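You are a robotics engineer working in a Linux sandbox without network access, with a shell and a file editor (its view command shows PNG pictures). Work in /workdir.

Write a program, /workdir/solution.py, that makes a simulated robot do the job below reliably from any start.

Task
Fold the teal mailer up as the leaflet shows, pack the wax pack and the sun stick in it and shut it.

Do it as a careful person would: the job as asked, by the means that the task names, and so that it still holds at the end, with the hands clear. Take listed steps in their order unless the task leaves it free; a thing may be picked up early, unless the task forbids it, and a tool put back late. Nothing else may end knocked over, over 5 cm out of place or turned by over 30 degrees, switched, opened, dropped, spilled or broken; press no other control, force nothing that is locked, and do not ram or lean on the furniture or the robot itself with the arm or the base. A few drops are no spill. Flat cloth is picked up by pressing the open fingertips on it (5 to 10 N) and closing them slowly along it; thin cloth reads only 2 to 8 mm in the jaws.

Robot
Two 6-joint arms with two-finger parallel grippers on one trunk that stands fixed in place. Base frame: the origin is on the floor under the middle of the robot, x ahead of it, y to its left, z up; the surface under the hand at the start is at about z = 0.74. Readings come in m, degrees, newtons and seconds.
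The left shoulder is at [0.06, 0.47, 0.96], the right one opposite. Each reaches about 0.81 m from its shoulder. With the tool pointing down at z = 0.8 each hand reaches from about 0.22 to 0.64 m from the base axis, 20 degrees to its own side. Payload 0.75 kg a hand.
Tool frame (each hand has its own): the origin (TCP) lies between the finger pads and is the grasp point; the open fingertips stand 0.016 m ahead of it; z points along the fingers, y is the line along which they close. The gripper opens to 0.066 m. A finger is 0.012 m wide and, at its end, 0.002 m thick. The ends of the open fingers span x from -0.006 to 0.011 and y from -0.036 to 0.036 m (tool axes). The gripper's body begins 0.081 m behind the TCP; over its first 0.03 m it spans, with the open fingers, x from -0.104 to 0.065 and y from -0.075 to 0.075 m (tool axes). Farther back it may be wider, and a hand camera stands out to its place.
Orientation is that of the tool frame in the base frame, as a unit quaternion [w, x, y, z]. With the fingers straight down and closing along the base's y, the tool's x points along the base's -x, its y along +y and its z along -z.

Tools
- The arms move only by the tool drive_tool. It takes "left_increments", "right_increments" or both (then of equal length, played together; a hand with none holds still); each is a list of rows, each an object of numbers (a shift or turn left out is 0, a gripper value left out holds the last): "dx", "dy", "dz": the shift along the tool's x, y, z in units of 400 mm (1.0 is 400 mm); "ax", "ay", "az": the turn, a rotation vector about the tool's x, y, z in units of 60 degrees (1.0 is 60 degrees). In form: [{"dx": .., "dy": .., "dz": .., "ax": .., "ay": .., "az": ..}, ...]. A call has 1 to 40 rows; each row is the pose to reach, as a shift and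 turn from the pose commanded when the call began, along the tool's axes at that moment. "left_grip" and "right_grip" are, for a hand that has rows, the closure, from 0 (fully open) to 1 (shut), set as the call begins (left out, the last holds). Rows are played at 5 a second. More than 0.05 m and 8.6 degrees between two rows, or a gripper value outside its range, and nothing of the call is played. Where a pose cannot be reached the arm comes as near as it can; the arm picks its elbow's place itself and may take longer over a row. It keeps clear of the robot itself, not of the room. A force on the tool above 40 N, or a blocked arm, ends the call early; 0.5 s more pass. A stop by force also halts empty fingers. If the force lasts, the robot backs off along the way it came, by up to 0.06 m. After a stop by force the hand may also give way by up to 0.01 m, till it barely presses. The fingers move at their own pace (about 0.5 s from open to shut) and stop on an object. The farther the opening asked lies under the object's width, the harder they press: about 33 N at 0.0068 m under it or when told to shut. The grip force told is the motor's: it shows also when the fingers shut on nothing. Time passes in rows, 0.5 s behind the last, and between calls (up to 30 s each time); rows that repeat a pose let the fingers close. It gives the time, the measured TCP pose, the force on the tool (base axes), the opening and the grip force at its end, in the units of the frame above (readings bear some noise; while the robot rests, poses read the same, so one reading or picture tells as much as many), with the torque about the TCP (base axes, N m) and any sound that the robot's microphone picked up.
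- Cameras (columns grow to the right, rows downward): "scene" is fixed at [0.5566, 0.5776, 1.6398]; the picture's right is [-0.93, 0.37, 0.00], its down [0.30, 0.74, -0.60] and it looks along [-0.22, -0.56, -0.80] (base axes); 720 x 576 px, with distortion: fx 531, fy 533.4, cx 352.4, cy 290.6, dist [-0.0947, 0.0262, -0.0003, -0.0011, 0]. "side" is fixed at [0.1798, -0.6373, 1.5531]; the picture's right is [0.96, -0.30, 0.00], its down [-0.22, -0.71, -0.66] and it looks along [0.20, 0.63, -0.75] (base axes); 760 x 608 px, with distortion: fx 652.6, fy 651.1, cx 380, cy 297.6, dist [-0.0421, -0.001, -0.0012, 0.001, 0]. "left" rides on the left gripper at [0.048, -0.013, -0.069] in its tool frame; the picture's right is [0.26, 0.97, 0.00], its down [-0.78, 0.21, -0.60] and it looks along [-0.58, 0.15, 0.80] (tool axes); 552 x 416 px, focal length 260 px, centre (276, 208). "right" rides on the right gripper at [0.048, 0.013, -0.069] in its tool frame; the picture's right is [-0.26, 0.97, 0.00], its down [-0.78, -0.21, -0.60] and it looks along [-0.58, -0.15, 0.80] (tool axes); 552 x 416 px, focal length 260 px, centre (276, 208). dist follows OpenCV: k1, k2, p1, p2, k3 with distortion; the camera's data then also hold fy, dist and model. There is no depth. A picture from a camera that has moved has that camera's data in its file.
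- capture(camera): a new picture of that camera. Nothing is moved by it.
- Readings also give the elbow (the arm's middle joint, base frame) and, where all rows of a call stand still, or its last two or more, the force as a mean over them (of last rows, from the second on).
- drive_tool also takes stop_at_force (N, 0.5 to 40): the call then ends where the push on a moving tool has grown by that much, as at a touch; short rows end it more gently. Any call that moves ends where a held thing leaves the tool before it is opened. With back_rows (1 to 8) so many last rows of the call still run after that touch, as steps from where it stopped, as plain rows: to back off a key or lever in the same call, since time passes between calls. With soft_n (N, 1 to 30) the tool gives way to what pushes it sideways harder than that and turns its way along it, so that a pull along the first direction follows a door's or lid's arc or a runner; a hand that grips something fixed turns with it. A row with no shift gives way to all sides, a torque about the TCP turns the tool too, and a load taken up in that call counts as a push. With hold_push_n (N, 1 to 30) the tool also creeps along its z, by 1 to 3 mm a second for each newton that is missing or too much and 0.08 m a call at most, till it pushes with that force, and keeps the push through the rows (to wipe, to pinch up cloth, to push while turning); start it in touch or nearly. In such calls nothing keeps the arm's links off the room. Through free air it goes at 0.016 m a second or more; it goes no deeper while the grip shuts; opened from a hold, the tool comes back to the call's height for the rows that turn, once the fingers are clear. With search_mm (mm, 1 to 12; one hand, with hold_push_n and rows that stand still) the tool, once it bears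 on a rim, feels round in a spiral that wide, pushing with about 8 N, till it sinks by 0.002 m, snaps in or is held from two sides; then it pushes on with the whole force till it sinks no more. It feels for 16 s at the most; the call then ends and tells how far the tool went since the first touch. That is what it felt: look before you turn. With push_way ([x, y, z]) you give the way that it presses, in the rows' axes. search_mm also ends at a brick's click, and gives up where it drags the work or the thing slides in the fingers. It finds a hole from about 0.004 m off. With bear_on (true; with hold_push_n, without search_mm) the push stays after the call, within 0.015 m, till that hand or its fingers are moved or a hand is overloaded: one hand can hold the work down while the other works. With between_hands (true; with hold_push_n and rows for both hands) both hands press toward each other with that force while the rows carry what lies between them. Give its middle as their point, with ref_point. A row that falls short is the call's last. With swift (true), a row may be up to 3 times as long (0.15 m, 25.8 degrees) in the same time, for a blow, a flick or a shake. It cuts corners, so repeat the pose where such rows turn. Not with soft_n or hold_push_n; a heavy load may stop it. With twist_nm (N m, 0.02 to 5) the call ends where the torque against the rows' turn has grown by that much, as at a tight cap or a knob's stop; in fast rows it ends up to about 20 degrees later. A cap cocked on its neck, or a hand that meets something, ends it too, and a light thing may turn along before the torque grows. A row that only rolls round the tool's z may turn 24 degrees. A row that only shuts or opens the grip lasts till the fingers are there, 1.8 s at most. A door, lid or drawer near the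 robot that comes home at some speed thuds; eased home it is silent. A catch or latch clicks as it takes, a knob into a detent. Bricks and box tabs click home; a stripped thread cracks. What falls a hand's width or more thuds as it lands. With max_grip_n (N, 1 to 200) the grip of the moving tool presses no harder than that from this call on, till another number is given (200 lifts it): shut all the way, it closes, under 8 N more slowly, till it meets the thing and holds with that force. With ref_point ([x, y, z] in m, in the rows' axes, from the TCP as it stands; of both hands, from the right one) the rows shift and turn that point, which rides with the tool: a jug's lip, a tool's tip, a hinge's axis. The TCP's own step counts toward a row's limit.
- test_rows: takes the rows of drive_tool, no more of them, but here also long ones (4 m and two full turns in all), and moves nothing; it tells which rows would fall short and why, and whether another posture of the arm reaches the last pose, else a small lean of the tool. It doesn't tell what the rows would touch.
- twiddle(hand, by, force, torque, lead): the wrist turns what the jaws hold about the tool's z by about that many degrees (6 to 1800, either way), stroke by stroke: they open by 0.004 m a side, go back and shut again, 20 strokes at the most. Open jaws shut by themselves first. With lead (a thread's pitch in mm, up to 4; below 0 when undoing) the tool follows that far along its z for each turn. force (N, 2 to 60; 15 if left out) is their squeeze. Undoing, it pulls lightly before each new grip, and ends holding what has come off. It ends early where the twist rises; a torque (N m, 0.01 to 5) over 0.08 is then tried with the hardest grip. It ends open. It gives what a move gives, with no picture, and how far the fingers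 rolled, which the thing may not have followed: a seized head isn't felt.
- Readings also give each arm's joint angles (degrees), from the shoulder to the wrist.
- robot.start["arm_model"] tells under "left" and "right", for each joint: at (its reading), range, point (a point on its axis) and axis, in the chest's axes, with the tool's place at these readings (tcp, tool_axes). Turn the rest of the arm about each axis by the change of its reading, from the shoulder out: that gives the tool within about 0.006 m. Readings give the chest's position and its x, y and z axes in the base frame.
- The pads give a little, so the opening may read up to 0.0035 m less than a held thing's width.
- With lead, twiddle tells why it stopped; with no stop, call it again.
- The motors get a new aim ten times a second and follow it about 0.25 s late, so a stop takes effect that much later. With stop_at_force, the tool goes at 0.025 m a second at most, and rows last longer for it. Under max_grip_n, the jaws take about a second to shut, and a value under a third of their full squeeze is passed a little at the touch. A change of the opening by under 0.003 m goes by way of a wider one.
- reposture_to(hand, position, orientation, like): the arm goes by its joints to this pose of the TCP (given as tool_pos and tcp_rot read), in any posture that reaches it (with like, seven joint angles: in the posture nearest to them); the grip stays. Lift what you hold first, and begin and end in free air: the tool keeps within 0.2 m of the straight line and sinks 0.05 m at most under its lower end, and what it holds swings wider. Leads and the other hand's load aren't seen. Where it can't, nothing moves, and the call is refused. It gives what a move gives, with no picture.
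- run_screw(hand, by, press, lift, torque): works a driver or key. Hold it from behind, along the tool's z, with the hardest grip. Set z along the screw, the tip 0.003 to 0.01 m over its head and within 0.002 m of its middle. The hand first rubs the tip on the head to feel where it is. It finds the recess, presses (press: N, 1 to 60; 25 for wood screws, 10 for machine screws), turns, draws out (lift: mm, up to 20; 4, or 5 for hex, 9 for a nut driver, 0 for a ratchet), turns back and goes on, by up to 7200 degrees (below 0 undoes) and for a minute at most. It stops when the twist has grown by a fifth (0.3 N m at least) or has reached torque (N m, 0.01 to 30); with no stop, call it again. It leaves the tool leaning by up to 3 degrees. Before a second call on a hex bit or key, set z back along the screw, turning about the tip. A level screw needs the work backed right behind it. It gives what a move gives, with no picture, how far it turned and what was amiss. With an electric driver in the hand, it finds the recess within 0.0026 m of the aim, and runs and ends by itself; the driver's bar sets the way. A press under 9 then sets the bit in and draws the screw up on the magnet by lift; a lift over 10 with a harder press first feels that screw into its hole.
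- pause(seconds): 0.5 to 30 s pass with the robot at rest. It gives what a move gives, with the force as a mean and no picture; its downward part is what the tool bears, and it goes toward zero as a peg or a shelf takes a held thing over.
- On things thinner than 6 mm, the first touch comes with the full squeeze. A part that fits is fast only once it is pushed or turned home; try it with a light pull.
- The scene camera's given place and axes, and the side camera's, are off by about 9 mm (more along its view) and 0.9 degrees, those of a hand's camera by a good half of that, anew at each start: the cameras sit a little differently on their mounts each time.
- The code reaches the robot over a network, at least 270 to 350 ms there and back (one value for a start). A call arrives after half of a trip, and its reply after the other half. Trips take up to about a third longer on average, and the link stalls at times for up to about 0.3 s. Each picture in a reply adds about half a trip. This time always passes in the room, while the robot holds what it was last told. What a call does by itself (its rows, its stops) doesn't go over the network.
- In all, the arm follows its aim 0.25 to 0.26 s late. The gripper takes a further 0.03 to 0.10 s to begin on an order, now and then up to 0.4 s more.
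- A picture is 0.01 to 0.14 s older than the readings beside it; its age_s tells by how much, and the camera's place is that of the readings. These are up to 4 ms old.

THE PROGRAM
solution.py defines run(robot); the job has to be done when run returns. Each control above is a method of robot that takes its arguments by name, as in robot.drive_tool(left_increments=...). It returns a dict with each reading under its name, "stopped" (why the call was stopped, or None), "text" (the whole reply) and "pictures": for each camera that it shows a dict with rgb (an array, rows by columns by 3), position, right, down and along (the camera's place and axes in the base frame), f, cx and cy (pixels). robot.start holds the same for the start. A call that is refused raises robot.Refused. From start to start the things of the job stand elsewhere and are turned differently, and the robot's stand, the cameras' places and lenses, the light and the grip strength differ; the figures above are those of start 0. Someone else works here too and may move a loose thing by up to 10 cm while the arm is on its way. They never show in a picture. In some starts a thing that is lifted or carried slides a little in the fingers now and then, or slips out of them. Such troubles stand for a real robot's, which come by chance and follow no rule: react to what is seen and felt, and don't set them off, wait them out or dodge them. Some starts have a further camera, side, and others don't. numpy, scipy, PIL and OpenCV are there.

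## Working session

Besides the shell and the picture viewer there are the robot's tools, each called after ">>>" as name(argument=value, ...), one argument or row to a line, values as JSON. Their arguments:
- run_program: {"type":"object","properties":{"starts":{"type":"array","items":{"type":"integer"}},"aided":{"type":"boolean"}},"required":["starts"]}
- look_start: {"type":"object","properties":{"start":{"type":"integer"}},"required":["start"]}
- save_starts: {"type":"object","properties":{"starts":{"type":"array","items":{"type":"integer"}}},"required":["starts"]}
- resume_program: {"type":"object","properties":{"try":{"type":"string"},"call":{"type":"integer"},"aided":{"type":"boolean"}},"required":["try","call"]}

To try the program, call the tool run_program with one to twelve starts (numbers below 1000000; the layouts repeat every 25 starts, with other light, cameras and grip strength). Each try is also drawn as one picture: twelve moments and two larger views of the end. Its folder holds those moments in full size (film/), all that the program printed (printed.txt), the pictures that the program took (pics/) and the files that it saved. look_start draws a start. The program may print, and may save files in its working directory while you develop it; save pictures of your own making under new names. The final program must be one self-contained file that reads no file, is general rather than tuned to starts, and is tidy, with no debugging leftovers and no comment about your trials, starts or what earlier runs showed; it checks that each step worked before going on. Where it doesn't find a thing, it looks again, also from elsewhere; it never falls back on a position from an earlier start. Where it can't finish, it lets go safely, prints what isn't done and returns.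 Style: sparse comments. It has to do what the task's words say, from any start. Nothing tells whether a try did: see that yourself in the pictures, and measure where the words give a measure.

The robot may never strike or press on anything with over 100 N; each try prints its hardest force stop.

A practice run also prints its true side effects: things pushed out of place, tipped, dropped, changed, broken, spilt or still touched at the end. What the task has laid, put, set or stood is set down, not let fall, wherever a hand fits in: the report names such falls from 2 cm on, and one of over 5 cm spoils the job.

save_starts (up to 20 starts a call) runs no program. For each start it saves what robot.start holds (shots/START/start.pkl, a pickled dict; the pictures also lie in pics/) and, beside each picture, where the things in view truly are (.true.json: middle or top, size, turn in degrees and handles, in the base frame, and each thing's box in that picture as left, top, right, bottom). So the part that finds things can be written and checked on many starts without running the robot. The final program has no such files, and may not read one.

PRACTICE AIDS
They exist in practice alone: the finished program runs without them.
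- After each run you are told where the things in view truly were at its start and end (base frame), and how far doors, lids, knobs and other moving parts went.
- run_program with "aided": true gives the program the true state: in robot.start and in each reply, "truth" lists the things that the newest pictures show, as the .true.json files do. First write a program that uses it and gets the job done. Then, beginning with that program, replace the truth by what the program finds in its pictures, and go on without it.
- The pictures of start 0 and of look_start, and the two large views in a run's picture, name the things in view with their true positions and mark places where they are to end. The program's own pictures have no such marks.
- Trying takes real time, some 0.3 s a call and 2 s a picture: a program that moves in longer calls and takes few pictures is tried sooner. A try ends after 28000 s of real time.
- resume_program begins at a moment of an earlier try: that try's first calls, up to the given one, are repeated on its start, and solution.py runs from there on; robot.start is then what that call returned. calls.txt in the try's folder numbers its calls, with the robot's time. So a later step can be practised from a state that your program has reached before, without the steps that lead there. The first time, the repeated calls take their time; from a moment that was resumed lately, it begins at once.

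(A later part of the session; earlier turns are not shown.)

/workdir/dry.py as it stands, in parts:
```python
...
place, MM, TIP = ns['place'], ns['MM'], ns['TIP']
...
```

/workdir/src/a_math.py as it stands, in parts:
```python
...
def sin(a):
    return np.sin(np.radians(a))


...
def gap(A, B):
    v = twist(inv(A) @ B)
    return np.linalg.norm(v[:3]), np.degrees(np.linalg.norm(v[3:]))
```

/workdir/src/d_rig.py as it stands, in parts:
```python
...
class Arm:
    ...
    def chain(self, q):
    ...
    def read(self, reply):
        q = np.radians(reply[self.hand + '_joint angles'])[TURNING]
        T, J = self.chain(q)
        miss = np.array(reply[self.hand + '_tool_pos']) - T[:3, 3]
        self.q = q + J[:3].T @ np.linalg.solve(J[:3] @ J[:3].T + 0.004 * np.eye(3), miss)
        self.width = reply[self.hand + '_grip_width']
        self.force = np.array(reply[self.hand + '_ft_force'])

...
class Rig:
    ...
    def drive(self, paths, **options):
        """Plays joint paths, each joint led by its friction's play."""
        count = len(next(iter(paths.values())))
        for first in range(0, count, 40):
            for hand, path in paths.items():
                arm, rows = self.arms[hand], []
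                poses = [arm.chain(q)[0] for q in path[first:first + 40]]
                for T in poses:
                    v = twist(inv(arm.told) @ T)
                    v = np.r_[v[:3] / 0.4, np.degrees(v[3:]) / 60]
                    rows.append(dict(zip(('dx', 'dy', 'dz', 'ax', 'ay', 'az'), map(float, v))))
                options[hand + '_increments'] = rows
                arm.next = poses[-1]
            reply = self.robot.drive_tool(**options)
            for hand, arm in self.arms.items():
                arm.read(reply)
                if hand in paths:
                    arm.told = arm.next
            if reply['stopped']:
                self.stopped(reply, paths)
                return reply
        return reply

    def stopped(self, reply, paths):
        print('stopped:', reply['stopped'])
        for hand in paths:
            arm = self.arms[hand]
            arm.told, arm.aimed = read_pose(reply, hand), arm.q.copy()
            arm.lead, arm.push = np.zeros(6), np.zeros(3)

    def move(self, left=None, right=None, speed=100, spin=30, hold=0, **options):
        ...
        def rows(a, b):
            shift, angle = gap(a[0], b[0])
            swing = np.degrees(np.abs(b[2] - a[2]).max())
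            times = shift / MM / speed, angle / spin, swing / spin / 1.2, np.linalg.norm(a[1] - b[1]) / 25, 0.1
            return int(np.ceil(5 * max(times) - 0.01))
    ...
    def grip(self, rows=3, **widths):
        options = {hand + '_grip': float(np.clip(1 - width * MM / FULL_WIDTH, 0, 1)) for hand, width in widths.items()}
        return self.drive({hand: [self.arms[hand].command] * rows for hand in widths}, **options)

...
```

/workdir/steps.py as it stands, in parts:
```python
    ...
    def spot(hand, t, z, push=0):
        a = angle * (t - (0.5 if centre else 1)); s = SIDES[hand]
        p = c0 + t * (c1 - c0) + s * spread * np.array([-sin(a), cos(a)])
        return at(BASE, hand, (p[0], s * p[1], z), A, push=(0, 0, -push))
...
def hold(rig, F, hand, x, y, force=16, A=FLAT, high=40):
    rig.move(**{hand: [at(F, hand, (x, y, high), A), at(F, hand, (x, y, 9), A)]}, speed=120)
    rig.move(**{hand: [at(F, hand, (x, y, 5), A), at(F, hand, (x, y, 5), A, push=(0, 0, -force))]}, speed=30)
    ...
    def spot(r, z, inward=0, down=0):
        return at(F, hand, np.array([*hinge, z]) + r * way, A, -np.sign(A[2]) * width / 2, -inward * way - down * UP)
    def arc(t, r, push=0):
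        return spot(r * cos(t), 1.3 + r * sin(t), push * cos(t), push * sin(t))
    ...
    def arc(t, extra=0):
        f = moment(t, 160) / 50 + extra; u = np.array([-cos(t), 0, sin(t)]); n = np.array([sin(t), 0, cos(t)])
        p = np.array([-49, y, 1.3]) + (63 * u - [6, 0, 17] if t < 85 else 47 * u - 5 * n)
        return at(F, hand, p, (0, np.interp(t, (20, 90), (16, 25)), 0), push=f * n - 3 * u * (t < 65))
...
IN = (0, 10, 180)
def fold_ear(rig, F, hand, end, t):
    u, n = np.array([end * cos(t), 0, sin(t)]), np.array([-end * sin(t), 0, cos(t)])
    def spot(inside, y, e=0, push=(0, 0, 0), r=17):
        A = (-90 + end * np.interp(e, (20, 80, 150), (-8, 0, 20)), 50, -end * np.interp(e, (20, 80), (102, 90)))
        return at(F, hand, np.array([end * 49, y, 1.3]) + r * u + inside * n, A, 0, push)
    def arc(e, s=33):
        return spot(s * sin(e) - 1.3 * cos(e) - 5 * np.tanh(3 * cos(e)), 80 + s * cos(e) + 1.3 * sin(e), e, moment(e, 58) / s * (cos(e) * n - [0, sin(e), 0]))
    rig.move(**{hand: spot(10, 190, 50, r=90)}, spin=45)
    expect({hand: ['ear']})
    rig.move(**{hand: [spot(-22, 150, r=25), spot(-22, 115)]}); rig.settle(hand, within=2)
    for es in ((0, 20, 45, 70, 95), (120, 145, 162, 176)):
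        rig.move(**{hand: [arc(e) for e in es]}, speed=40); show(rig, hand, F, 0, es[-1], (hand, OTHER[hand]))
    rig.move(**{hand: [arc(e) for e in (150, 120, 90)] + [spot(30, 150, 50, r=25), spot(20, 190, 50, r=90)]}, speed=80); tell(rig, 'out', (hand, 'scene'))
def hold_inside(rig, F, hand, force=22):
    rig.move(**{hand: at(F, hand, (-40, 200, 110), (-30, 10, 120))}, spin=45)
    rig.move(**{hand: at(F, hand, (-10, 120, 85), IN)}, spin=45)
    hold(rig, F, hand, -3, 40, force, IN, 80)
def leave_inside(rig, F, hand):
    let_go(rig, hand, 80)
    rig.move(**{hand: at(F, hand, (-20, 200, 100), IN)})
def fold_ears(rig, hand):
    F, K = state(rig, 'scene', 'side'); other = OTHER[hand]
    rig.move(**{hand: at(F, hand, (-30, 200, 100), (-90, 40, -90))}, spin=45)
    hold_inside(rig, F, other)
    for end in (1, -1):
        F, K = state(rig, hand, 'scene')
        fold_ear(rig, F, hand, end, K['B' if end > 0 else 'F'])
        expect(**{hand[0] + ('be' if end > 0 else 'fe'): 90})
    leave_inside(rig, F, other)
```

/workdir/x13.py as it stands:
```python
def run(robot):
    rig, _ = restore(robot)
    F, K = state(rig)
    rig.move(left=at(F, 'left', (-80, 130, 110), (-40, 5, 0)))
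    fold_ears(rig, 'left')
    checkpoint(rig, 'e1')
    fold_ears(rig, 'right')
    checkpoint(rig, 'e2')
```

```bash
cd /workdir && cat src/c_sight.py && cat build.py dry.py mm.py
```

```text
class Picture:
    def __init__(self, camera, data):
        self.camera = camera
        self.rgb = cv2.GaussianBlur(data['rgb'].astype(np.float32), (0, 0), 0.7)
        self.focal = np.array([data['f'], data.get('fy', data['f'])])
        self.centre = np.array([data['cx'], data['cy']])
        self.dist = data.get('dist')
        u, _, v = np.linalg.svd(np.column_stack([data['right'], data['down'], data['along']]))
        self.told = pose(data['position'], u @ v)
        self.pose = self.told
        self.joints = None

    def project(self, P, C=None):
        C = self.pose if C is None else C
        q = (P - C[:3, 3]) @ C[:3, :3]
        xy = np.clip(q[..., :2] / np.maximum(q[..., 2:], 1e-4), -1.5, 1.5)
        if self.dist is not None:
            k1, k2, p1, p2, k3 = self.dist
            x, y = xy[..., 0], xy[..., 1]
            r2 = x * x + y * y
            k = 1 + r2 * (k1 + r2 * (k2 + r2 * k3))
            xy = np.stack([x * k + 2 * p1 * x * y + p2 * (r2 + 2 * x * x),
                           y * k + 2 * p2 * x * y + p1 * (r2 + 2 * y * y)], -1)
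        return xy * self.focal + self.centre

    def sample(self, uv):
        uv = uv.astype(np.float32)
        return cv2.remap(self.rgb, uv[..., 0], uv[..., 1], cv2.INTER_LINEAR, borderValue=0)

    def top_view(self, x, y, z=TABLE, frame=np.eye(4)):
        X, Y = np.meshgrid(x, y)
        return self.sample(self.project(place(frame, np.stack([X, Y, np.full_like(X, z)], -1))))

    def normals(self, P, along, outward, C=None):
        """Pixels of points on edges, and the unit normals there that point outward."""
        uv = self.project(P, C)
        t = self.project(P + MM * along, C) - uv
        n = np.c_[t[:, 1], -t[:, 0]] / (np.linalg.norm(t, axis=1, keepdims=True) + 1e-9)
        return uv, n * np.sign(np.sum(n * (self.project(P + MM * outward, C) - uv), 1))[:, None]

    def edges(self, uv, n, reach, level, inside, outside):
        """Along each normal, the nearest place where `level` falls from an inside to an outside colour."""
        k = 6
        s = np.arange(-reach - 4, reach + 4.1, 0.5)
        rgb = self.sample(uv[:, None] + n[:, None] * s[None, :, None])
        d = level(rgb)
        high, low = d[:, :-2 * k], d[:, 2 * k:]
        e = d[:, k:-k] - (high + low) / 2
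        good = inside(rgb[:, :-2 * k]) & outside(rgb[:, 2 * k:])
        good &= d[:, k - 2:-k - 2] - d[:, k + 2:-k + 2] > 0.35 * (high - low)
        at = s[k:-k - 1] + 0.5 * e[:, :-1] / np.maximum(e[:, :-1] - e[:, 1:], 1e-6)
        cost = np.where(good[:, :-1] & (e[:, :-1] > 0) & (e[:, 1:] <= 0), np.abs(at), 1e3)
        i, j = np.arange(len(uv)), cost.argmin(1)
        return uv + n * at[i, j, None], cost[i, j] <= reach


def greenness(rgb):
    return rgb[..., 1] - rgb[..., 0]


def is_teal(rgb):
    r, g, b = np.moveaxis(rgb, -1, 0)
    return (g - r > 0.13 * (g + r) + 1) & (b < 1.25 * g)


def is_warm(rgb):
    r, g, b = np.moveaxis(rgb, -1, 0)
    return (r - g > 0.03 * (g + r)) & (r > 55) & (r > 1.15 * b)


def soft(residual, scale):
    return np.sign(residual) * scale * np.sqrt(np.log1p((residual / scale) ** 2))


def find_blank(pictures, near=None):
    """Rough pose of the flat blank, by matching its shape in top views of the table."""
    cell = 4 * MM
    x, y = np.arange(-0.15, 0.95, cell), np.arange(-0.65, 0.65, cell)
    votes = np.zeros((len(y), len(x)), np.float32)
    for picture in pictures:
        view = picture.top_view(x, y)
        votes += is_teal(view).astype(np.float32) - is_warm(view)
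    grid = np.arange(-70, 71) * cell
    shape = flat_mask(grid, grid).astype(np.float32)
    shape = 1.6 * shape - 0.6 * cv2.dilate(shape, np.ones((13, 13)))
    best = (-np.inf, None)
    for yaw in np.arange(-180, 180, 3.0) if near is None else near + np.arange(-15, 16, 1.5):
        turned = cv2.warpAffine(shape, cv2.getRotationMatrix2D((70, 70), -yaw, 1), shape.shape)
        _, score, _, (col, row) = cv2.minMaxLoc(cv2.matchTemplate(votes, turned, cv2.TM_CCORR))
        if score > best[0]:
            best = (score, on_table(x[col + 70], y[row + 70], yaw))
    return best[1], best[0] / np.sum(shape > 0)


def view_of_blank(picture, blank, reaches=(24, 14, 8, 4, 3)):
    """The camera's pose in the flat blank's frame, its weight matrix and the number of edge points."""
    P, N = RIM_POINT[RIM_CUT], RIM_NORMAL[RIM_CUT]
    start, v = inv(blank) @ picture.pose, np.zeros(6)
    P = P + np.outer(np.sum(N * (start[:3, 3] - P), 1) < 0, UP) * 0.7 * MM
    for reach in reaches:
        uv, n = picture.normals(P, np.cross(UP, N), N, start @ nudge(v))
        seen, ok = picture.edges(uv, n, reach, greenness, is_teal, is_warm)

        def misfit(v):
            r = np.sum((picture.project(P[ok], start @ nudge(v)) - seen[ok]) * n[ok], 1)
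            return np.r_[0.5 * soft(r, max(0.7, reach / 5)), v[:3] / 0.02, v[3:] / 0.08]
        fit = least_squares(misfit, v, x_scale=0.01, max_nfev=12)
        v = fit.x
    spread = inv(fit.jac.T @ fit.jac) + np.diag([0.3 * MM] * 3 + [0.001] * 3) ** 2
    return start @ nudge(v), np.linalg.cholesky(inv(spread)).T, int(np.sum(np.abs(fit.fun[:-6]) < 0.45))


def finger_edges(width):
    """Points, directions and outward sides of the fingertips' silhouette, in the tool frame."""
    a, b = np.array([8.84, 0.16, 17.0]) * MM, np.array([-1.37, 0.0, 17.0]) * MM
    back, inner = np.array([0.18, 0.48, -1]), np.array([-0.35, 0.09, -1])
    rows = [(a + t * back, back, [1, 0.5, 0.5]) for t in np.linspace(0.003, 0.028, 12)]
    rows += [(b + t * inner, inner, [-1, -0.5, 0.3]) for t in np.linspace(0.003, 0.04, 12)]
    rows += [(a + t * (b - a), unit(b - a), [0, -0.5, 1]) for t in np.linspace(0.25, 0.75, 6)]
    P, along, outward = (np.array(column, float) for column in zip(*rows))
    return [np.vstack([A, A * [1, -1, 1]]) for A in (P + [0, width / 2, 0], along, outward)]


def camera_on_hand(picture, mount, width):
    """The hand camera's true pose in the tool frame, from the open fingertips that it sees."""
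    P, along, outward = finger_edges(width)
    v = np.zeros(6)
    for reach in (45, 35, 25, 15, 10, 6, 4, 3):
        uv, n = picture.normals(P, along, outward, mount @ nudge(v))
        seen, ok = picture.edges(uv, n, reach, lambda c: -c[..., 1],
                                 lambda c: c[..., 1] < 55, lambda c: c[..., 1] > 65)

        def misfit(v):
            r = np.sum((picture.project(P[ok], mount @ nudge(v)) - seen[ok]) * n[ok], 1)
            return np.r_[0.7 * soft(r, max(1, reach / 4)), v[:3] / [0.003, 0.003, 0.007], v[3:] / 0.005]
        fit = least_squares(misfit, v, x_scale=0.01, max_nfev=12)
        v = fit.x
    return v if np.sum(np.abs(fit.fun[:-6]) < 0.5) >= 0.75 * len(P) else None


#!/usr/bin/env python3
"""build.py exp.py [run_dir ckname]  -> solution.py (dev build)"""
import sys,glob,base64,zlib,pickle
src=''.join(open(f).read() for f in sorted(glob.glob('/workdir/src/[a-y]_*.py')))+open('/workdir/dev.py').read()+open('/workdir/steps.py').read()
if len(sys.argv)>2:
    d=glob.glob(f'/workdir/runs/{sys.argv[2]}*/ck_{sys.argv[3]}.pkl')[0]; b=open(d,'rb').read()
    src+='STATE = %r\n'%base64.b64encode(zlib.compress(b)).decode(); print(d.split('/')[-2],'call',pickle.loads(b)[0])
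src+=open(sys.argv[1]).read(); compile(src,'s','exec'); open('/workdir/solution.py','w').write(src)
#!/usr/bin/env python3
"""Kinematic dry run of solution.py: reach, joint limits, singularity, table/platform/hand clearance."""
import sys, numpy as np, itertools
ns = {}; exec(open('/workdir/solution.py').read(), ns)
place, MM, TIP = ns['place'], ns['MM'], ns['TIP']
def box(x, y, z, step=7):
    return np.array(list(itertools.product(*[np.linspace(a, b, max(2, int(abs(b - a) / step) + 1)) for a, b in (x, y, z)])))
def cloud(hand, w):
    s = 1 if hand == 'left' else -1; P = {}
    F = []
    for z in np.linspace(12, -72, 18):
        t = min(1, (17 - z) / 62)
        for x in np.linspace(-1.4 - 23.6 * t, 8.8 + 21.2 * t, 2 + int(7 * t)):
            for y in np.linspace(5.4 * t, 2 + 28 * t, 2 + int(2 * t)): F += [(x, w / 2 + y, z), (x, -w / 2 - y, z)]
    P['finger'] = np.array(F); P['rail'] = box((-20, 30), (-77, 77), (-98, -72)); P['body'] = box((-25, 30), (-35, 35), (-190, -98))
    P['cam'] = box((40, 68), (-s * 13 - 12, -s * 13 + 12), (-92, -68)); P['stalk'] = box((-110, -60), (-22, 22), (-135, -90))
    return np.vstack(list(P.values())) * MM, np.concatenate([[k] * len(v) for k, v in P.items()])
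from scipy.spatial import cKDTree
import cv2
def card_points():
    out = {}
    for n, (*_, o) in ns['PANELS'].items():
        c = np.float32(o[:, :2] / MM); lo, hi = c.min(0), c.max(0)
        P = [(x, y) for x in np.arange(lo[0], hi[0], 5) for y in np.arange(lo[1], hi[1], 5) if cv2.pointPolygonTest(c, (float(x), float(y)), False) >= 0]
        P += [a + t * (b - a) for a, b in zip(c, np.roll(c, -1, 0)) for t in np.arange(0, 1, 4 / np.linalg.norm(b - a))]
        out[n] = np.c_[np.array(P), np.full(len(P), 1.3)] * MM
    return out
CP = card_points(); FOLDS = {}; TOUCH = {}
LONG = {'F': 'front', 'B': 'back', 'Lid': 'lid', 'Tk': 'tuck', **{h[0] + k: f'{h} {n}' for h in ('left', 'right') for k, n in dict(fe='front ear', be='back ear', o='outer', t='top', i='inner', w='wing').items()}}
def expect(touch=None, **folds):
    FOLDS.update({LONG.get(k, k): v for k, v in folds.items()})
    if touch is not None: TOUCH.clear(); TOUCH.update(touch)
ns['expect'] = expect
def drive(self, paths, **o):
    T = ns['panel_poses'](FOLDS); card = np.vstack([place(frame[0] @ T[n], P) for n, P in CP.items()]); label = np.concatenate([[n] * len(P) for n, P in CP.items()])
    up = card[:, 2] > 0.748; trees = {}
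    for h in self.arms:
        use = up & np.array([not any(k in n for k in TOUCH.get(h, ())) for n in label]); trees[h] = (cKDTree(card[use]), label[use]) if use.any() else None
    self.robot.calls += (len(next(iter(paths.values()))) + 39) // 40
    for h in self.arms:
        if h + '_grip' in o: self.arms[h].width = 0.066 * (1 - o[h + '_grip'])
    W = {}; C = {h: cloud(h, a.width / MM) for h, a in self.arms.items()}
    def worst(k, v, info, lim):
        if v < lim and (k not in W or v < W[k][0]): W[k] = (round(float(v), 1), info)
    n = len(next(iter(paths.values())))
    for i in range(n):
        pts = {}
        for h, a in self.arms.items():
            if h in paths:
                q = paths[h][i] - a.strain(a.aimed, a.push) * (i == n - 1); q = q if i == n - 1 or not np.any(np.abs(a.push) > 8) else a.aimed
                worst(h + ' qstep', -np.degrees(np.abs(q - a.q).max()), i, -25); a.q = q
                m = np.degrees(np.minimum(q - a.range[:, 0], a.range[:, 1] - q)); worst(h + ' limit', m.min(), (int(m.argmin()), np.degrees(q).round()), 4)
                worst(h + ' singular', abs(np.degrees(q[4])), np.degrees(q).round(), 18)
            P = pts[h] = place(a.now, C[h][0]); names = C[h][1]
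            if h in paths:
                d = np.where(names == 'finger', 1, P[:, 2] - 0.74); worst(h + ' table', d.min() / MM, names[d.argmin()], 4)
                d = np.maximum(P[:, 0] - 0.178, P[:, 2] - 0.835); worst(h + ' platform', d.min() / MM, names[d.argmin()], 12)
                if trees[h]:
                    d, j = trees[h][0].query(P, distance_upper_bound=0.007)
                    for k in np.nonzero(d < 0.007)[0]: worst(f'{h[0]}:{names[k]}-{trees[h][1][j[k]]}', d[k] / MM, i, 7)
        d, j = cKDTree(pts['left']).query(pts['right']); worst('hands', d.min() / MM, (C['left'][1][j[d.argmin()]], C['right'][1][d.argmin()]), 25)
    for h in paths: self.arms[h].q = self.arms[h].aimed.copy()
    if W:
        f = sys._getframe(1)
        while f.f_code.co_name in ('move', 'grip', 'settle'): f = f.f_back
        print(f'  !{f.f_code.co_name}:{f.f_lineno}', '; '.join(f'{k} {v[0]} {v[1]}' for k, v in W.items()).replace('np.str_', ''))
    return {'stopped': None}
ns['Rig'].drive = drive
ns['tell'] = lambda rig, tag='', *a, **k: {}
ns['checkpoint'] = lambda *a, **k: None
ns['Rig'].look = lambda *a: None
frame = [ns['on_table'](*map(float, sys.argv[1:4]))]
ns['true_frame'] = lambda rig, *a: frame[0]
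ns['DRY'] = frame
ns['state'] = lambda rig, *a: (frame[0], {k: FOLDS.get(v, 0) for k, v in LONG.items()})
class R:
    start = {}; Refused = Exception
    def pause(self, **k): return {}
expect(**{k: float(v) for k, v in (a.split('=') for a in sys.argv[4:])})
ns['run'](R())
#!/usr/bin/env python3
"""mm.py run n [cols] [width] [pattern] [skip]: last n pictures; fixed-camera ones are cropped round the mailer."""
import sys,glob,json,cv2,numpy as np
run=sorted(glob.glob(f'/workdir/runs/{sys.argv[1]}*'))[-1]; a=sys.argv[2:]+[None]*5
n=int(a[0]); cols=int(a[1] or 4); W=int(a[2] or 400); pat=a[3] or ''; skip=int(a[4] or 0)
fs=[f for f in sorted(glob.glob(run+'/pics/*.png'),key=lambda f:int(f.split('/')[-1].split('_')[0])) if any(p in f.split('/')[-1] for p in pat.split(','))]; fs=fs[len(fs)-n-skip:len(fs)-skip] if len(fs)>=n+skip else fs
T=[]
for f in fs:
    im=cv2.imread(f); name=f.split('/')[-1][:-4]
    if 'scene' in name or 'side' in name:
        d=json.load(open(f[:-4]+'.json')); p=np.array([0.39,0,0.8])-d['position']; z=p@d['along']
        c=np.array([p@d['right'],p@d['down']])/z*d['f']+[d['cx'],d['cy']]; w=0.56/z*d['f']
        M=np.array([[W/w,0,W/2-c[0]*W/w],[0,W/w,W*3/8-c[1]*W/w]]); im=cv2.warpAffine(im,M,(W,W*3//4),flags=cv2.INTER_CUBIC)
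    else: im=cv2.resize(im,(W,W*3//4),interpolation=cv2.INTER_AREA)
    im=np.uint8(255*(im/255.)**0.7); cv2.putText(im,name,(2,12),0,0.45,(0,255,255),1); T.append(im)
while len(T)%cols: T.append(T[0]*0)
cv2.imwrite('/workdir/tmp/m.png',np.vstack([np.hstack(T[i:i+cols]) for i in range(0,len(T),cols)]))
```

>>> resume_program(
  try="runs/024_start6",
  call=171,
  aided=true,
)

```text
start 6: the program crashed; ended at 315 s after 29 calls; force stops 0; side effects: guest mailer is still touched; picture: runs/027_start6/film.png
truly, at the start (base frame, m): teal mailer middle [0.37, 0.003, 0.741], turned -113.0 degrees; wax pack middle [0.418, 0.376, 0.75], turned -17.0 degrees; teal mailer inside top [0.373, 0.001, 0.743], turned -113.0 degrees; sun stick middle [0.482, -0.311, 0.749], turned -20.0 degrees; teal mailer right outer wall middle [0.325, -0.103, 0.741], turned to -0.0 degrees (shut 90.0, open 0.0); teal mailer right wall top middle [0.312, -0.135, 0.741], turned to -0.0 degrees (shut 90.0, open 0.0); teal mailer right back ear middle [0.403, -0.121, 0.741], turned to 0.0 degrees (shut 90.0, open 0.0); teal mailer right inner wall middle [0.298, -0.167, 0.741], turned to -0.0 degrees (shut 90.0, open 0.0); teal mailer right front ear middle [0.258, -0.06, 0.741], turned to -0.0 degrees (shut 90.0, open 0.0); teal mailer back wall middle [0.444, -0.029, 0.741], turned to -0.0 degrees (shut 90.0, open 0.0); teal mailer right lid wing middle [0.479, -0.147, 0.741], turned to 0.0 degrees (shut 90.0, open 0.0); teal mailer front wall middle [0.296, 0.034, 0.741], turned to 0.0 degrees (shut 90.0, open 0.0); teal mailer left front ear middle [0.336, 0.127, 0.741], turned to -0.0 degrees (shut 90.0, open 0.0); teal mailer lid middle [0.517, -0.059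, 0.741], turned to -0.0 degrees (shut 90.0, open 0.0); teal mailer left outer wall middle [0.414, 0.109, 0.741], turned to -0.0 degrees (shut 90.0, open 0.0); teal mailer left wall top middle [0.428, 0.141, 0.741], turned to -0.0 degrees (shut 90.0, open 0.0)
truly, at the end (base frame, m): teal mailer middle [0.413, -0.008, 0.741], turned -101.0 degrees; wax pack middle [0.418, 0.376, 0.75], turned -17.0 degrees; teal mailer inside top [0.417, -0.009, 0.743], turned -101.0 degrees; sun stick middle [0.482, -0.311, 0.749], turned -20.0 degrees; teal mailer front wall middle [0.36, 0.002, 0.772], turned to 80.7 degrees (shut 90.0, open 0.0); teal mailer back wall middle [0.465, -0.018, 0.773], turned to 83.4 degrees (shut 90.0, open 0.0); teal mailer right outer wall middle [0.392, -0.121, 0.742], turned to 0.1 degrees (shut 90.0, open 0.0); teal mailer right front ear middle [0.341, -0.098, 0.771], turned to -0.9 degrees (shut 90.0, open 0.0); teal mailer right back ear middle [0.448, -0.118, 0.771], turned to -6.7 degrees (shut 90.0, open 0.0); teal mailer left inner wall middle [0.448, 0.172, 0.743], turned to 1.1 degrees (shut 90.0, open 0.0); teal mailer right wall top middle [0.385, -0.155, 0.742], turned to 0.8 degrees (shut 90.0, open 0.0); teal mailer lid middle [0.468, -0.019, 0.852], turned to 7.3 degrees (shut 90.0, open 0.0); teal mailer left wall top middle [0.442, 0.139, 0.742], turned to 1.1 degrees (shut 90.0, open 0.0); teal mailer left lid wing middle [0.475, 0.074, 0.851], turned to 27.4 degrees (shut 90.0, open 0.0); teal mailer right lid wing middle [0.451, -0.112, 0.851], turned to -1.3 degrees (shut 90.0, open 0.0); teal mailer left back ear middle [0.46, 0.069, 0.774], turned to 78.7 degrees (shut 90.0, open 0.0)
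truly, parts that move: teal mailer right outer wall turns from 90 (shut) to 0 (open) degrees: -0 at the start, -0 to 0.1 on the way, 0.1 at the end; teal mailer right wall top turns from 90 (shut) to 0 (open) degrees: -0 at the start, -0 to 0.9 on the way, 0.8 at the end; teal mailer right back ear turns from 90 (shut) to 0 (open) degrees: 0 at the start, -6.8 to 0 on the way, -6.7 at the end; teal mailer right inner wall turns from 90 (shut) to 0 (open) degrees: -0 at the start, -0 to -0 on the way, -0 at the end; teal mailer right front ear turns from 90 (shut) to 0 (open) degrees: -0 at the start, -1 to -0 on the way, -0.9 at the end; teal mailer back wall turns from 90 (shut) to 0 (open) degrees: -0 at the start, -0 to 84.9 on the way, 83.4 at the end; teal mailer right lid wing turns from 90 (shut) to 0 (open) degrees: 0 at the start, -1.3 to 0 on the way, -1.3 at the end; teal mailer front wall turns from 90 (shut) to 0 (open) degrees: 0 at the start, 0 to 80.8 on the way, 80.7 at the end
   tip [26.3 86.  21.9] miss [ 6.   7.6 -4.7] f [9. 0. 0.]
[191] 95: F=81 B=85 lfe=-2 lbe=83 lt=1 li=1 lw=24 rfe=-1 rbe=-7 rt=1 | (array([406.,  -2., 741.]), -4.0, 0) 
   tip [56.3 57.5 21.8] miss [11.1 10.3  1.9] f [-10.   8.   8.]
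[194] 176: F=81 B=69 lfe=-1 lbe=147 lt=1 li=1 lw=56 rfe=-1 rbe=-7 rt=1 | (array([413.,  -8., 741.]), -11.0, 0) 
[197] out: F=81 B=84 Lid=7 lbe=79 lt=1 li=1 lw=27 rfe=-1 rbe=-7 rt=1 rw=-1 | (array([413.,  -8., 741.]), -11.0, 0) 
Traceback (most recent call last):
  File "solution.py", line 805, in run
    fold_ears(rig, 'left')
    ~~~~~~~~~^^^^^^^^^^^^^
  File "solution.py", line 797, in fold_ears
    fold_ear(rig, F, hand, end, K['B' if end > 0 else 'F'])
    ~~~~~~~~^^^^^^^^^^^^^^^^^^^^^^^^^^^^^^^^^^^^^^^^^^^^^^^
  File "solution.py", line 778, in fold_ear
    rig.move(**{hand: spot(10, 190, 50, r=90)}, spin=45)
    ~~~~~~~~^^^^^^^^^^^^^^^^^^^^^^^^^^^^^^^^^^^^^^^^^^^^
  File "solution.py", line 483, in move
    return self.drive({hand: plan[3] for hand, plan in plans.items()}, **options)
           ~~~~~~~~~~^^^^^^^^^^^^^^^^^^^^^^^^^^^^^^^^^^^^^^^^^^^^^^^^^^^^^^^^^^^^
  File "solution.py", line 431, in drive
    reply = self.robot.drive_tool(**options)
  File "solution.py", line 629, in call
    r = getattr(s.robot, name)(**kw); s.calls += 1
Refused: row 1 steps farther than a row can; nothing moved
```

```bash
cd /workdir && cat runs/027_start6/printed.txt | head -30; ls runs/027_start6/pics; ./mm.py 027 9 3 520
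```

```text
   tip [26.3 86.  21.9] miss [ 6.   7.6 -4.7] f [9. 0. 0.]
[191] 95: F=81 B=85 lfe=-2 lbe=83 lt=1 li=1 lw=24 rfe=-1 rbe=-7 rt=1 | (array([406.,  -2., 741.]), -4.0, 0) 
   tip [56.3 57.5 21.8] miss [11.1 10.3  1.9] f [-10.   8.   8.]
[194] 176: F=81 B=69 lfe=-1 lbe=147 lt=1 li=1 lw=56 rfe=-1 rbe=-7 rt=1 | (array([413.,  -8., 741.]), -11.0, 0) 
[197] out: F=81 B=84 Lid=7 lbe=79 lt=1 li=1 lw=27 rfe=-1 rbe=-7 rt=1 rw=-1 | (array([413.,  -8., 741.]), -11.0, 0) 
Traceback (most recent call last):
  File "solution.py", line 805, in run
    fold_ears(rig, 'left')
    ~~~~~~~~~^^^^^^^^^^^^^
  File "solution.py", line 797, in fold_ears
    fold_ear(rig, F, hand, end, K['B' if end > 0 else 'F'])
    ~~~~~~~~^^^^^^^^^^^^^^^^^^^^^^^^^^^^^^^^^^^^^^^^^^^^^^^
  File "solution.py", line 778, in fold_ear
    rig.move(**{hand: spot(10, 190, 50, r=90)}, spin=45)
    ~~~~~~~~^^^^^^^^^^^^^^^^^^^^^^^^^^^^^^^^^^^^^^^^^^^^
  File "solution.py", line 483, in move
    return self.drive({hand: plan[3] for hand, plan in plans.items()}, **options)
           ~~~~~~~~~~^^^^^^^^^^^^^^^^^^^^^^^^^^^^^^^^^^^^^^^^^^^^^^^^^^^^^^^^^^^^
  File "solution.py", line 431, in drive
    reply = self.robot.drive_tool(**options)
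  File "solution.py", line 629, in call
    r = getattr(s.robot, name)(**kw); s.calls += 1
210_scene.json
210_scene.png
212_scene.json
212_scene.png
213_side.json
213_side.png
219_left.json
219_left.png
220_scene.json
220_scene.png
228_left.json
228_left.png
229_right.json
229_right.png
231_left.json
231_left.png
232_right.json
232_right.png
235_left.json
235_left.png
236_scene.json
236_scene.png
237_left.json
237_left.png
238_scene.json
238_scene.png
```

View /workdir/tmp/m.png

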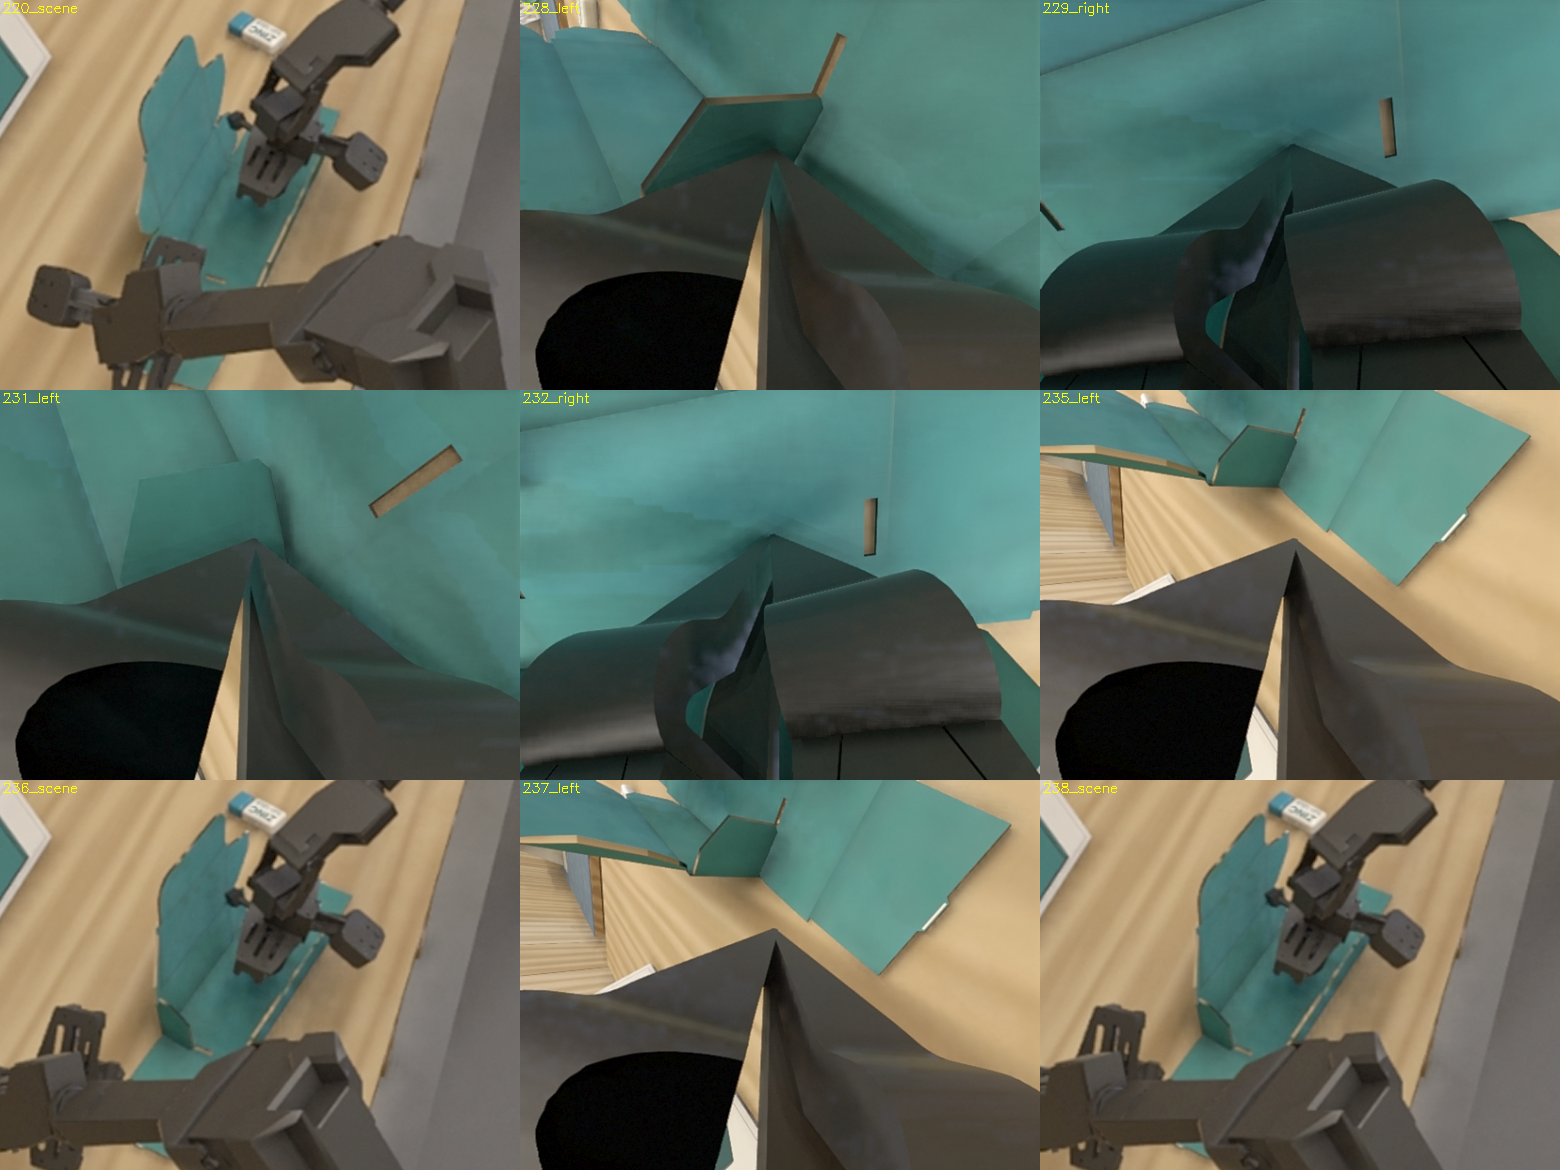

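```bash
cd /workdir && python3 - <<'E'
import re
s=open('src/d_rig.py').read()
s=s.replace("times = shift / MM / speed, angle / spin, swing / spin / 1.2, np.linalg.norm(a[1] - b[1]) / 25, 0.1",
"times = shift / MM / speed, angle / spin, swing / spin / 1.2, np.linalg.norm(a[1] - b[1]) / 25, 0.1")
old=s[s.index("        count = len(next(iter(paths.values())))\n"):s.index("            for hand, path in paths.items():\n                arm, rows")]
new='''        paths = self.subdivided(paths)
        for first in range(0, len(next(iter(paths.values()))), 40):
'''
s=s.replace(old,new)
s=s.replace('''    def stopped(self, reply, paths):''','''    def subdivided(self, paths):
        fine = {hand: [] for hand in paths}
        last = {hand: (self.arms[hand].told, self.arms[hand].q) for hand in paths}
        for row in zip(*paths.values()):
            poses = {hand: (self.arms[hand].chain(q)[0], q) for hand, q in zip(paths, row)}
            count = int(max(np.max(np.divide(gap(last[hand][0], poses[hand][0]), (0.042, 7.6))) for hand in paths)) + 1
            for hand, q in zip(paths, row):
                fine[hand] += list(np.linspace(last[hand][1], q, count + 1)[1:])
            last = poses
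        return fine

    def stopped(self, reply, paths):''')
open('src/d_rig.py','w').write(s)
s=open('steps.py').read()
s=s.replace("hold(rig, F, hand, -3, 40, force, IN, 80)","rig.grip(**{hand: 50}); hold(rig, F, hand, -3, 24, force, IN, 80)")
s=s.replace("    leave_inside(rig, F, other)\n","    leave_inside(rig, F, other); rig.grip(**{other: 0})\n")
open('steps.py','w').write(s)
E
./build.py x13.py 024 f && ./dry.py 0.406 -0.002 -4 B=80 Lid=6 F=81 | grep '!'
```

```text
024_start6 call 171
  !fold_ear:791 l:rail-left wing 3.8 6
  !fold_ear:793 l:rail-left wing 1.4 5
  !fold_ear:793 hands 9.8 (('rail'), ('rail')); l:finger-left wing 0.8 6; l:finger-back 0.6 6; l:rail-left wing 3.7 6
  !fold_ear:794 hands 16.2 (('finger'), ('rail'))
  !fold_ear:793 hands 5.9 (('rail'), ('rail')); l:cam-left wing 6.6 3; l:finger-front 0.5 5
  !fold_ear:794 l:cam-left wing 3.3 0; hands 11.7 (('rail'), ('rail'))
  !let_go:715 r:finger-front 6.8 0; r:finger-right front ear 6.8 0
  !fold_ear:791 r:rail-right wing 3.9 6
  !fold_ear:793 r:rail-right wing 1.8 5
  !fold_ear:793 hands 9.9 (('rail'), ('rail')); r:finger-back 0.3 6; r:finger-right wing 1.3 6; r:rail-right wing 3.0 6
  !fold_ear:794 hands 17.1 (('rail'), ('finger'))
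  !fold_ear:791 right platform 6.9 stalk
  !fold_ear:793 hands 7.9 (('rail'), ('rail')); r:finger-front 0.6 6
  !fold_ear:794 r:cam-right wing 3.6 0; hands 11.8 (('rail'), ('rail'))
  !let_go:715 l:finger-left front ear 0.8 0; l:finger-left back ear 5.9 1
```

```bash
cd /workdir && python3 - <<'E'
s=open('steps.py').read()
s=s.replace("rig.grip(**{hand: 50}); hold(rig, F, hand, -3, 24, force, IN, 80)","rig.grip(**{hand: 36}); hold(rig, F, hand, -3, 30, force, IN, 80)")
s=s.replace("def arc(e, s=33):\n        return spot(s * sin(e)","def arc(e):\n        s = np.interp(e, (60, 130), (33, 26))\n        return spot(s * sin(e)")
s=s.replace("(120, 145, 162, 176)):","(120, 140), (155, 170)):")
open('steps.py','w').write(s)
E
./build.py x13.py 024 f && ./dry.py 0.406 -0.002 -4 B=80 Lid=6 F=81 | grep '!'
```

```text
024_start6 call 171
  !fold_ear:792 l:rail-left wing 3.8 6
  !fold_ear:794 l:rail-left wing 1.4 5
  !fold_ear:794 hands 20.5 (('rail'), ('rail')); l:finger-back 1.5 1; l:finger-left wing 0.5 1; l:rail-left wing 4.7 1
  !fold_ear:794 hands 24.1 (('rail'), ('rail'))
  !fold_ear:794 l:finger-front 2.5 1; hands 16.6 (('rail'), ('rail'))
  !fold_ear:795 hands 20.6 (('rail'), ('rail'))
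  !fold_ear:792 r:rail-right wing 3.9 6
  !fold_ear:794 r:rail-right wing 1.8 5
  !fold_ear:794 hands 20.8 (('rail'), ('rail')); r:finger-back 1.2 1; r:finger-right wing 1.0 1; r:rail-right wing 4.5 1
  !fold_ear:792 right platform 6.9 stalk
  !fold_ear:794 hands 24.4 (('rail'), ('rail'))
  !fold_ear:794 r:finger-front 2.3 1; hands 17.8 (('rail'), ('rail'))
  !fold_ear:795 hands 21.1 (('rail'), ('rail'))
  !let_go:715 l:finger-left front ear 0.5 0; l:finger-left back ear 6.2 1
```

>>> resume_program(
  try="runs/024_start6",
  call=171,
  aided=true,
)

```text
start 6: the program ran to its end; ended at 441 s after 98 calls; force stops 0; side effects: none; picture: runs/028_start6/film.png
truly, at the start (base frame, m): teal mailer middle [0.37, 0.003, 0.741], turned -113.0 degrees; wax pack middle [0.418, 0.376, 0.75], turned -17.0 degrees; teal mailer inside top [0.373, 0.001, 0.743], turned -113.0 degrees; sun stick middle [0.482, -0.311, 0.749], turned -20.0 degrees; teal mailer right outer wall middle [0.325, -0.103, 0.741], turned to -0.0 degrees (shut 90.0, open 0.0); teal mailer right wall top middle [0.312, -0.135, 0.741], turned to -0.0 degrees (shut 90.0, open 0.0); teal mailer right back ear middle [0.403, -0.121, 0.741], turned to 0.0 degrees (shut 90.0, open 0.0); teal mailer right inner wall middle [0.298, -0.167, 0.741], turned to -0.0 degrees (shut 90.0, open 0.0); teal mailer right front ear middle [0.258, -0.06, 0.741], turned to -0.0 degrees (shut 90.0, open 0.0); teal mailer back wall middle [0.444, -0.029, 0.741], turned to -0.0 degrees (shut 90.0, open 0.0); teal mailer right lid wing middle [0.479, -0.147, 0.741], turned to 0.0 degrees (shut 90.0, open 0.0); teal mailer front wall middle [0.296, 0.034, 0.741], turned to 0.0 degrees (shut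 90.0, open 0.0); teal mailer left front ear middle [0.336, 0.127, 0.741], turned to -0.0 degrees (shut 90.0, open 0.0); teal mailer lid middle [0.517, -0.059, 0.741], turned to -0.0 degrees (shut 90.0, open 0.0); teal mailer left outer wall middle [0.414, 0.109, 0.741], turned to -0.0 degrees (shut 90.0, open 0.0); teal mailer left wall top middle [0.428, 0.141, 0.741], turned to -0.0 degrees (shut 90.0, open 0.0)
truly, at the end (base frame, m): teal mailer middle [0.414, -0.001, 0.741], turned -94.0 degrees; wax pack middle [0.418, 0.376, 0.75], turned -17.0 degrees; teal mailer inside top [0.418, -0.001, 0.743], turned -94.0 degrees; sun stick middle [0.482, -0.311, 0.749], turned -20.0 degrees; teal mailer left inner wall middle [0.425, 0.182, 0.743], turned to 1.0 degrees (shut 90.0, open 0.0); teal mailer right inner wall middle [0.402, -0.185, 0.742], turned to -0.0 degrees (shut 90.0, open 0.0); teal mailer left wall top middle [0.423, 0.148, 0.742], turned to 1.0 degrees (shut 90.0, open 0.0); teal mailer left lid wing middle [0.463, 0.089, 0.851], turned to 26.4 degrees (shut 90.0, open 0.0); teal mailer right wall top middle [0.404, -0.151, 0.742], turned to 0.8 degrees (shut 90.0, open 0.0); teal mailer right front ear middle [0.367, -0.078, 0.778], turned to 90.1 degrees (shut 90.0, open 0.0); teal mailer left front ear middle [0.377, 0.081, 0.778], turned to 90.3 degrees (shut 90.0, open 0.0); teal mailer left outer wall middle [0.421, 0.114, 0.742], turned to 0.1 degrees (shut 90.0, open 0.0); teal mailer right outer wall middle [0.407, -0.116, 0.742], turned to 0.1 degrees (shut 90.0, open 0.0); teal mailer right lid wing middle [0.452, -0.096, 0.851], turned to 25.6 degrees (shut 90.0, open 0.0); teal mailer left back ear middle [0.449, 0.076, 0.774],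 turned to 93.2 degrees (shut 90.0, open 0.0); teal mailer right back ear middle [0.44, -0.087, 0.774], turned to 79.9 degrees (shut 90.0, open 0.0)
truly, parts that move: teal mailer right outer wall turns from 90 (shut) to 0 (open) degrees: -0 at the start, -0 to 0.1 on the way, 0.1 at the end; teal mailer right wall top turns from 90 (shut) to 0 (open) degrees: -0 at the start, -0 to 0.9 on the way, 0.8 at the end; teal mailer right back ear turns from 90 (shut) to 0 (open) degrees: 0 at the start, -6.8 to 149.1 on the way, 79.9 at the end; teal mailer right inner wall turns from 90 (shut) to 0 (open) degrees: -0 at the start, -0 to -0 on the way, -0 at the end; teal mailer right front ear turns from 90 (shut) to 0 (open) degrees: -0 at the start, -1 to 167.2 on the way, 90.1 at the end; teal mailer back wall turns from 90 (shut) to 0 (open) degrees: -0 at the start, -0 to 84 on the way, 83.9 at the end; teal mailer right lid wing turns from 90 (shut) to 0 (open) degrees: 0 at the start, -1.3 to 51.8 on the way, 25.6 at the end; teal mailer front wall turns from 90 (shut) to 0 (open) degrees: 0 at the start, 0 to 84.4 on the way, 65.6 at the end
1 B=83 Lid=7 lfe=-2 lbe=85 lt=1 li=1 lw=26 rfe=-1 rbe=-7 | (array([406.,  -2., 741.]), -4.0, 0) 
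   tip [42.6 73.2 22.8] miss [11.  12.2 -0.7] f [ 4.  5. -2.]
[193] 140: F=81 B=73 lfe=-2 lbe=122 lt=1 li=1 lw=46 rfe=-1 rbe=-7 rt=1 | (array([407.,  -4., 741.]), -6.0, 0) 
   tip [54.6 64.7 21.4] miss [11.6 10.1  0.9] f [-12.  12.   9.]
[196] 170: F=81 B=65 Lid=19 lfe=-1 lbe=172 lt=1 li=1 lw=54 rfe=-1 rbe=-7 | (array([409.,  -5., 741.]), -7.0, 0) 
[199] out: F=81 B=84 Lid=8 lbe=93 lt=1 li=1 lw=26 rfe=-1 rbe=-7 rt=1 rw=-1 | (array([409.,  -5., 741.]), -7.0, 0) 
   tip [-22.5  77.   21.7] miss [-1.2 -1.7 -1.3] f [-8.  5.  4.]
[208] 95: F=84 B=84 Lid=8 lfe=101 lbe=93 lt=1 li=1 lw=26 rfe=-1 rbe=-7 | (array([409.,  -5., 741.]), -7.0, 0) 
   tip [-30.4  59.3  21.3] miss [-1.  -1.7 -0.4] f [-7.  7.  5.]
[211] 140: F=82 B=84 Lid=8 lfe=141 lbe=93 lt=1 li=1 lw=26 rfe=-1 rbe=-7 | (array([409.,  -5., 741.]), -7.0, 0) 
   tip [-44.4  51.8  18.2] miss [-3.4 -2.9 -1.6] f [ 8. -3. -3.]
[214] 170: F=68 B=84 Lid=8 lfe=167 lbe=93 lt=1 lw=26 rfe=-1 rbe=-7 rt=1 | (array([409.,  -5., 741.]), -7.0, 0) 
[217] out: F=68 B=83 Lid=8 lfe=90 lbe=93 lt=1 li=1 rfe=-1 rbe=-7 rt=1 rw=-1 | (array([409.,  -5., 741.]), -7.0, 0) 
checkpoint e1 call 220
   tip [41.7 92.6 23.7] miss [21.4 13.9  2. ] f [ 8.  5. -2.]
[239] 95: F=68 B=82 Lid=8 lfe=90 lbe=93 rfe=-1 rbe=90 rt=1 rw=28 | (array([409.,  -4., 741.]), -7.0, 0) 
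   tip [40.5 69.6 22.4] miss [12.   8.7  1.6] f [-4. 14.  7.]
[242] 140: F=68 B=71 Lid=17 lfe=90 lbe=93 rfe=-1 rbe=121 rt=1 rw=45 | (array([411.,  -3., 741.]), -6.0, 0) 
   tip [51.2 62.  21.6] miss [10.9  7.4  2.2] f [-8. 11.  9.]
[245] 170: F=68 B=66 Lid=21 lfe=90 lbe=93 rfe=-1 rbe=149 rt=1 rw=52 | (array([414.,  -1., 741.]), -4.0, 0) 
[248] out: F=68 B=84 Lid=8 lfe=90 lbe=93 lt=1 lw=26 rbe=80 rt=1 rw=26 | (array([414.,  -1., 741.]), -3.0, 0) 
   tip [-28.3  78.3  27.7] miss [-1.7 -0.4 -0.8] f [-8.  5.  3.]
[257] 95: F=81 B=84 Lid=8 lfe=90 lbe=93 rfe=96 rbe=80 rt=1 rw=26 | (array([414.,  -1., 741.]), -4.0, 0) 
   tip [-35.7  59.4  25.4] miss [-1.4 -1.5 -0.1] f [-5.  7.  4.]
[260] 140: F=79 B=84 Lid=8 lfe=90 lbe=93 rfe=142 rbe=80 rt=1 rw=26 | (array([414.,  -1., 741.]), -4.0, 0) 
   tip [-47.7  52.6  19.8] miss [-2.4 -2.1 -1.3] f [2. 1. 2.]
[263] 170: F=66 B=84 Lid=8 lfe=90 lbe=93 lw=26 rfe=167 rbe=80 rt=1 rw=26 | (array([414.,  -1., 741.]), -4.0, 0) 
[266] out: F=66 B=84 Lid=8 lfe=90 lbe=93 lt=1 lw=26 rfe=90 rbe=80 rt=1 | (array([414.,  -1., 741.]), -4.0, 0) 
checkpoint e2 call 269
```

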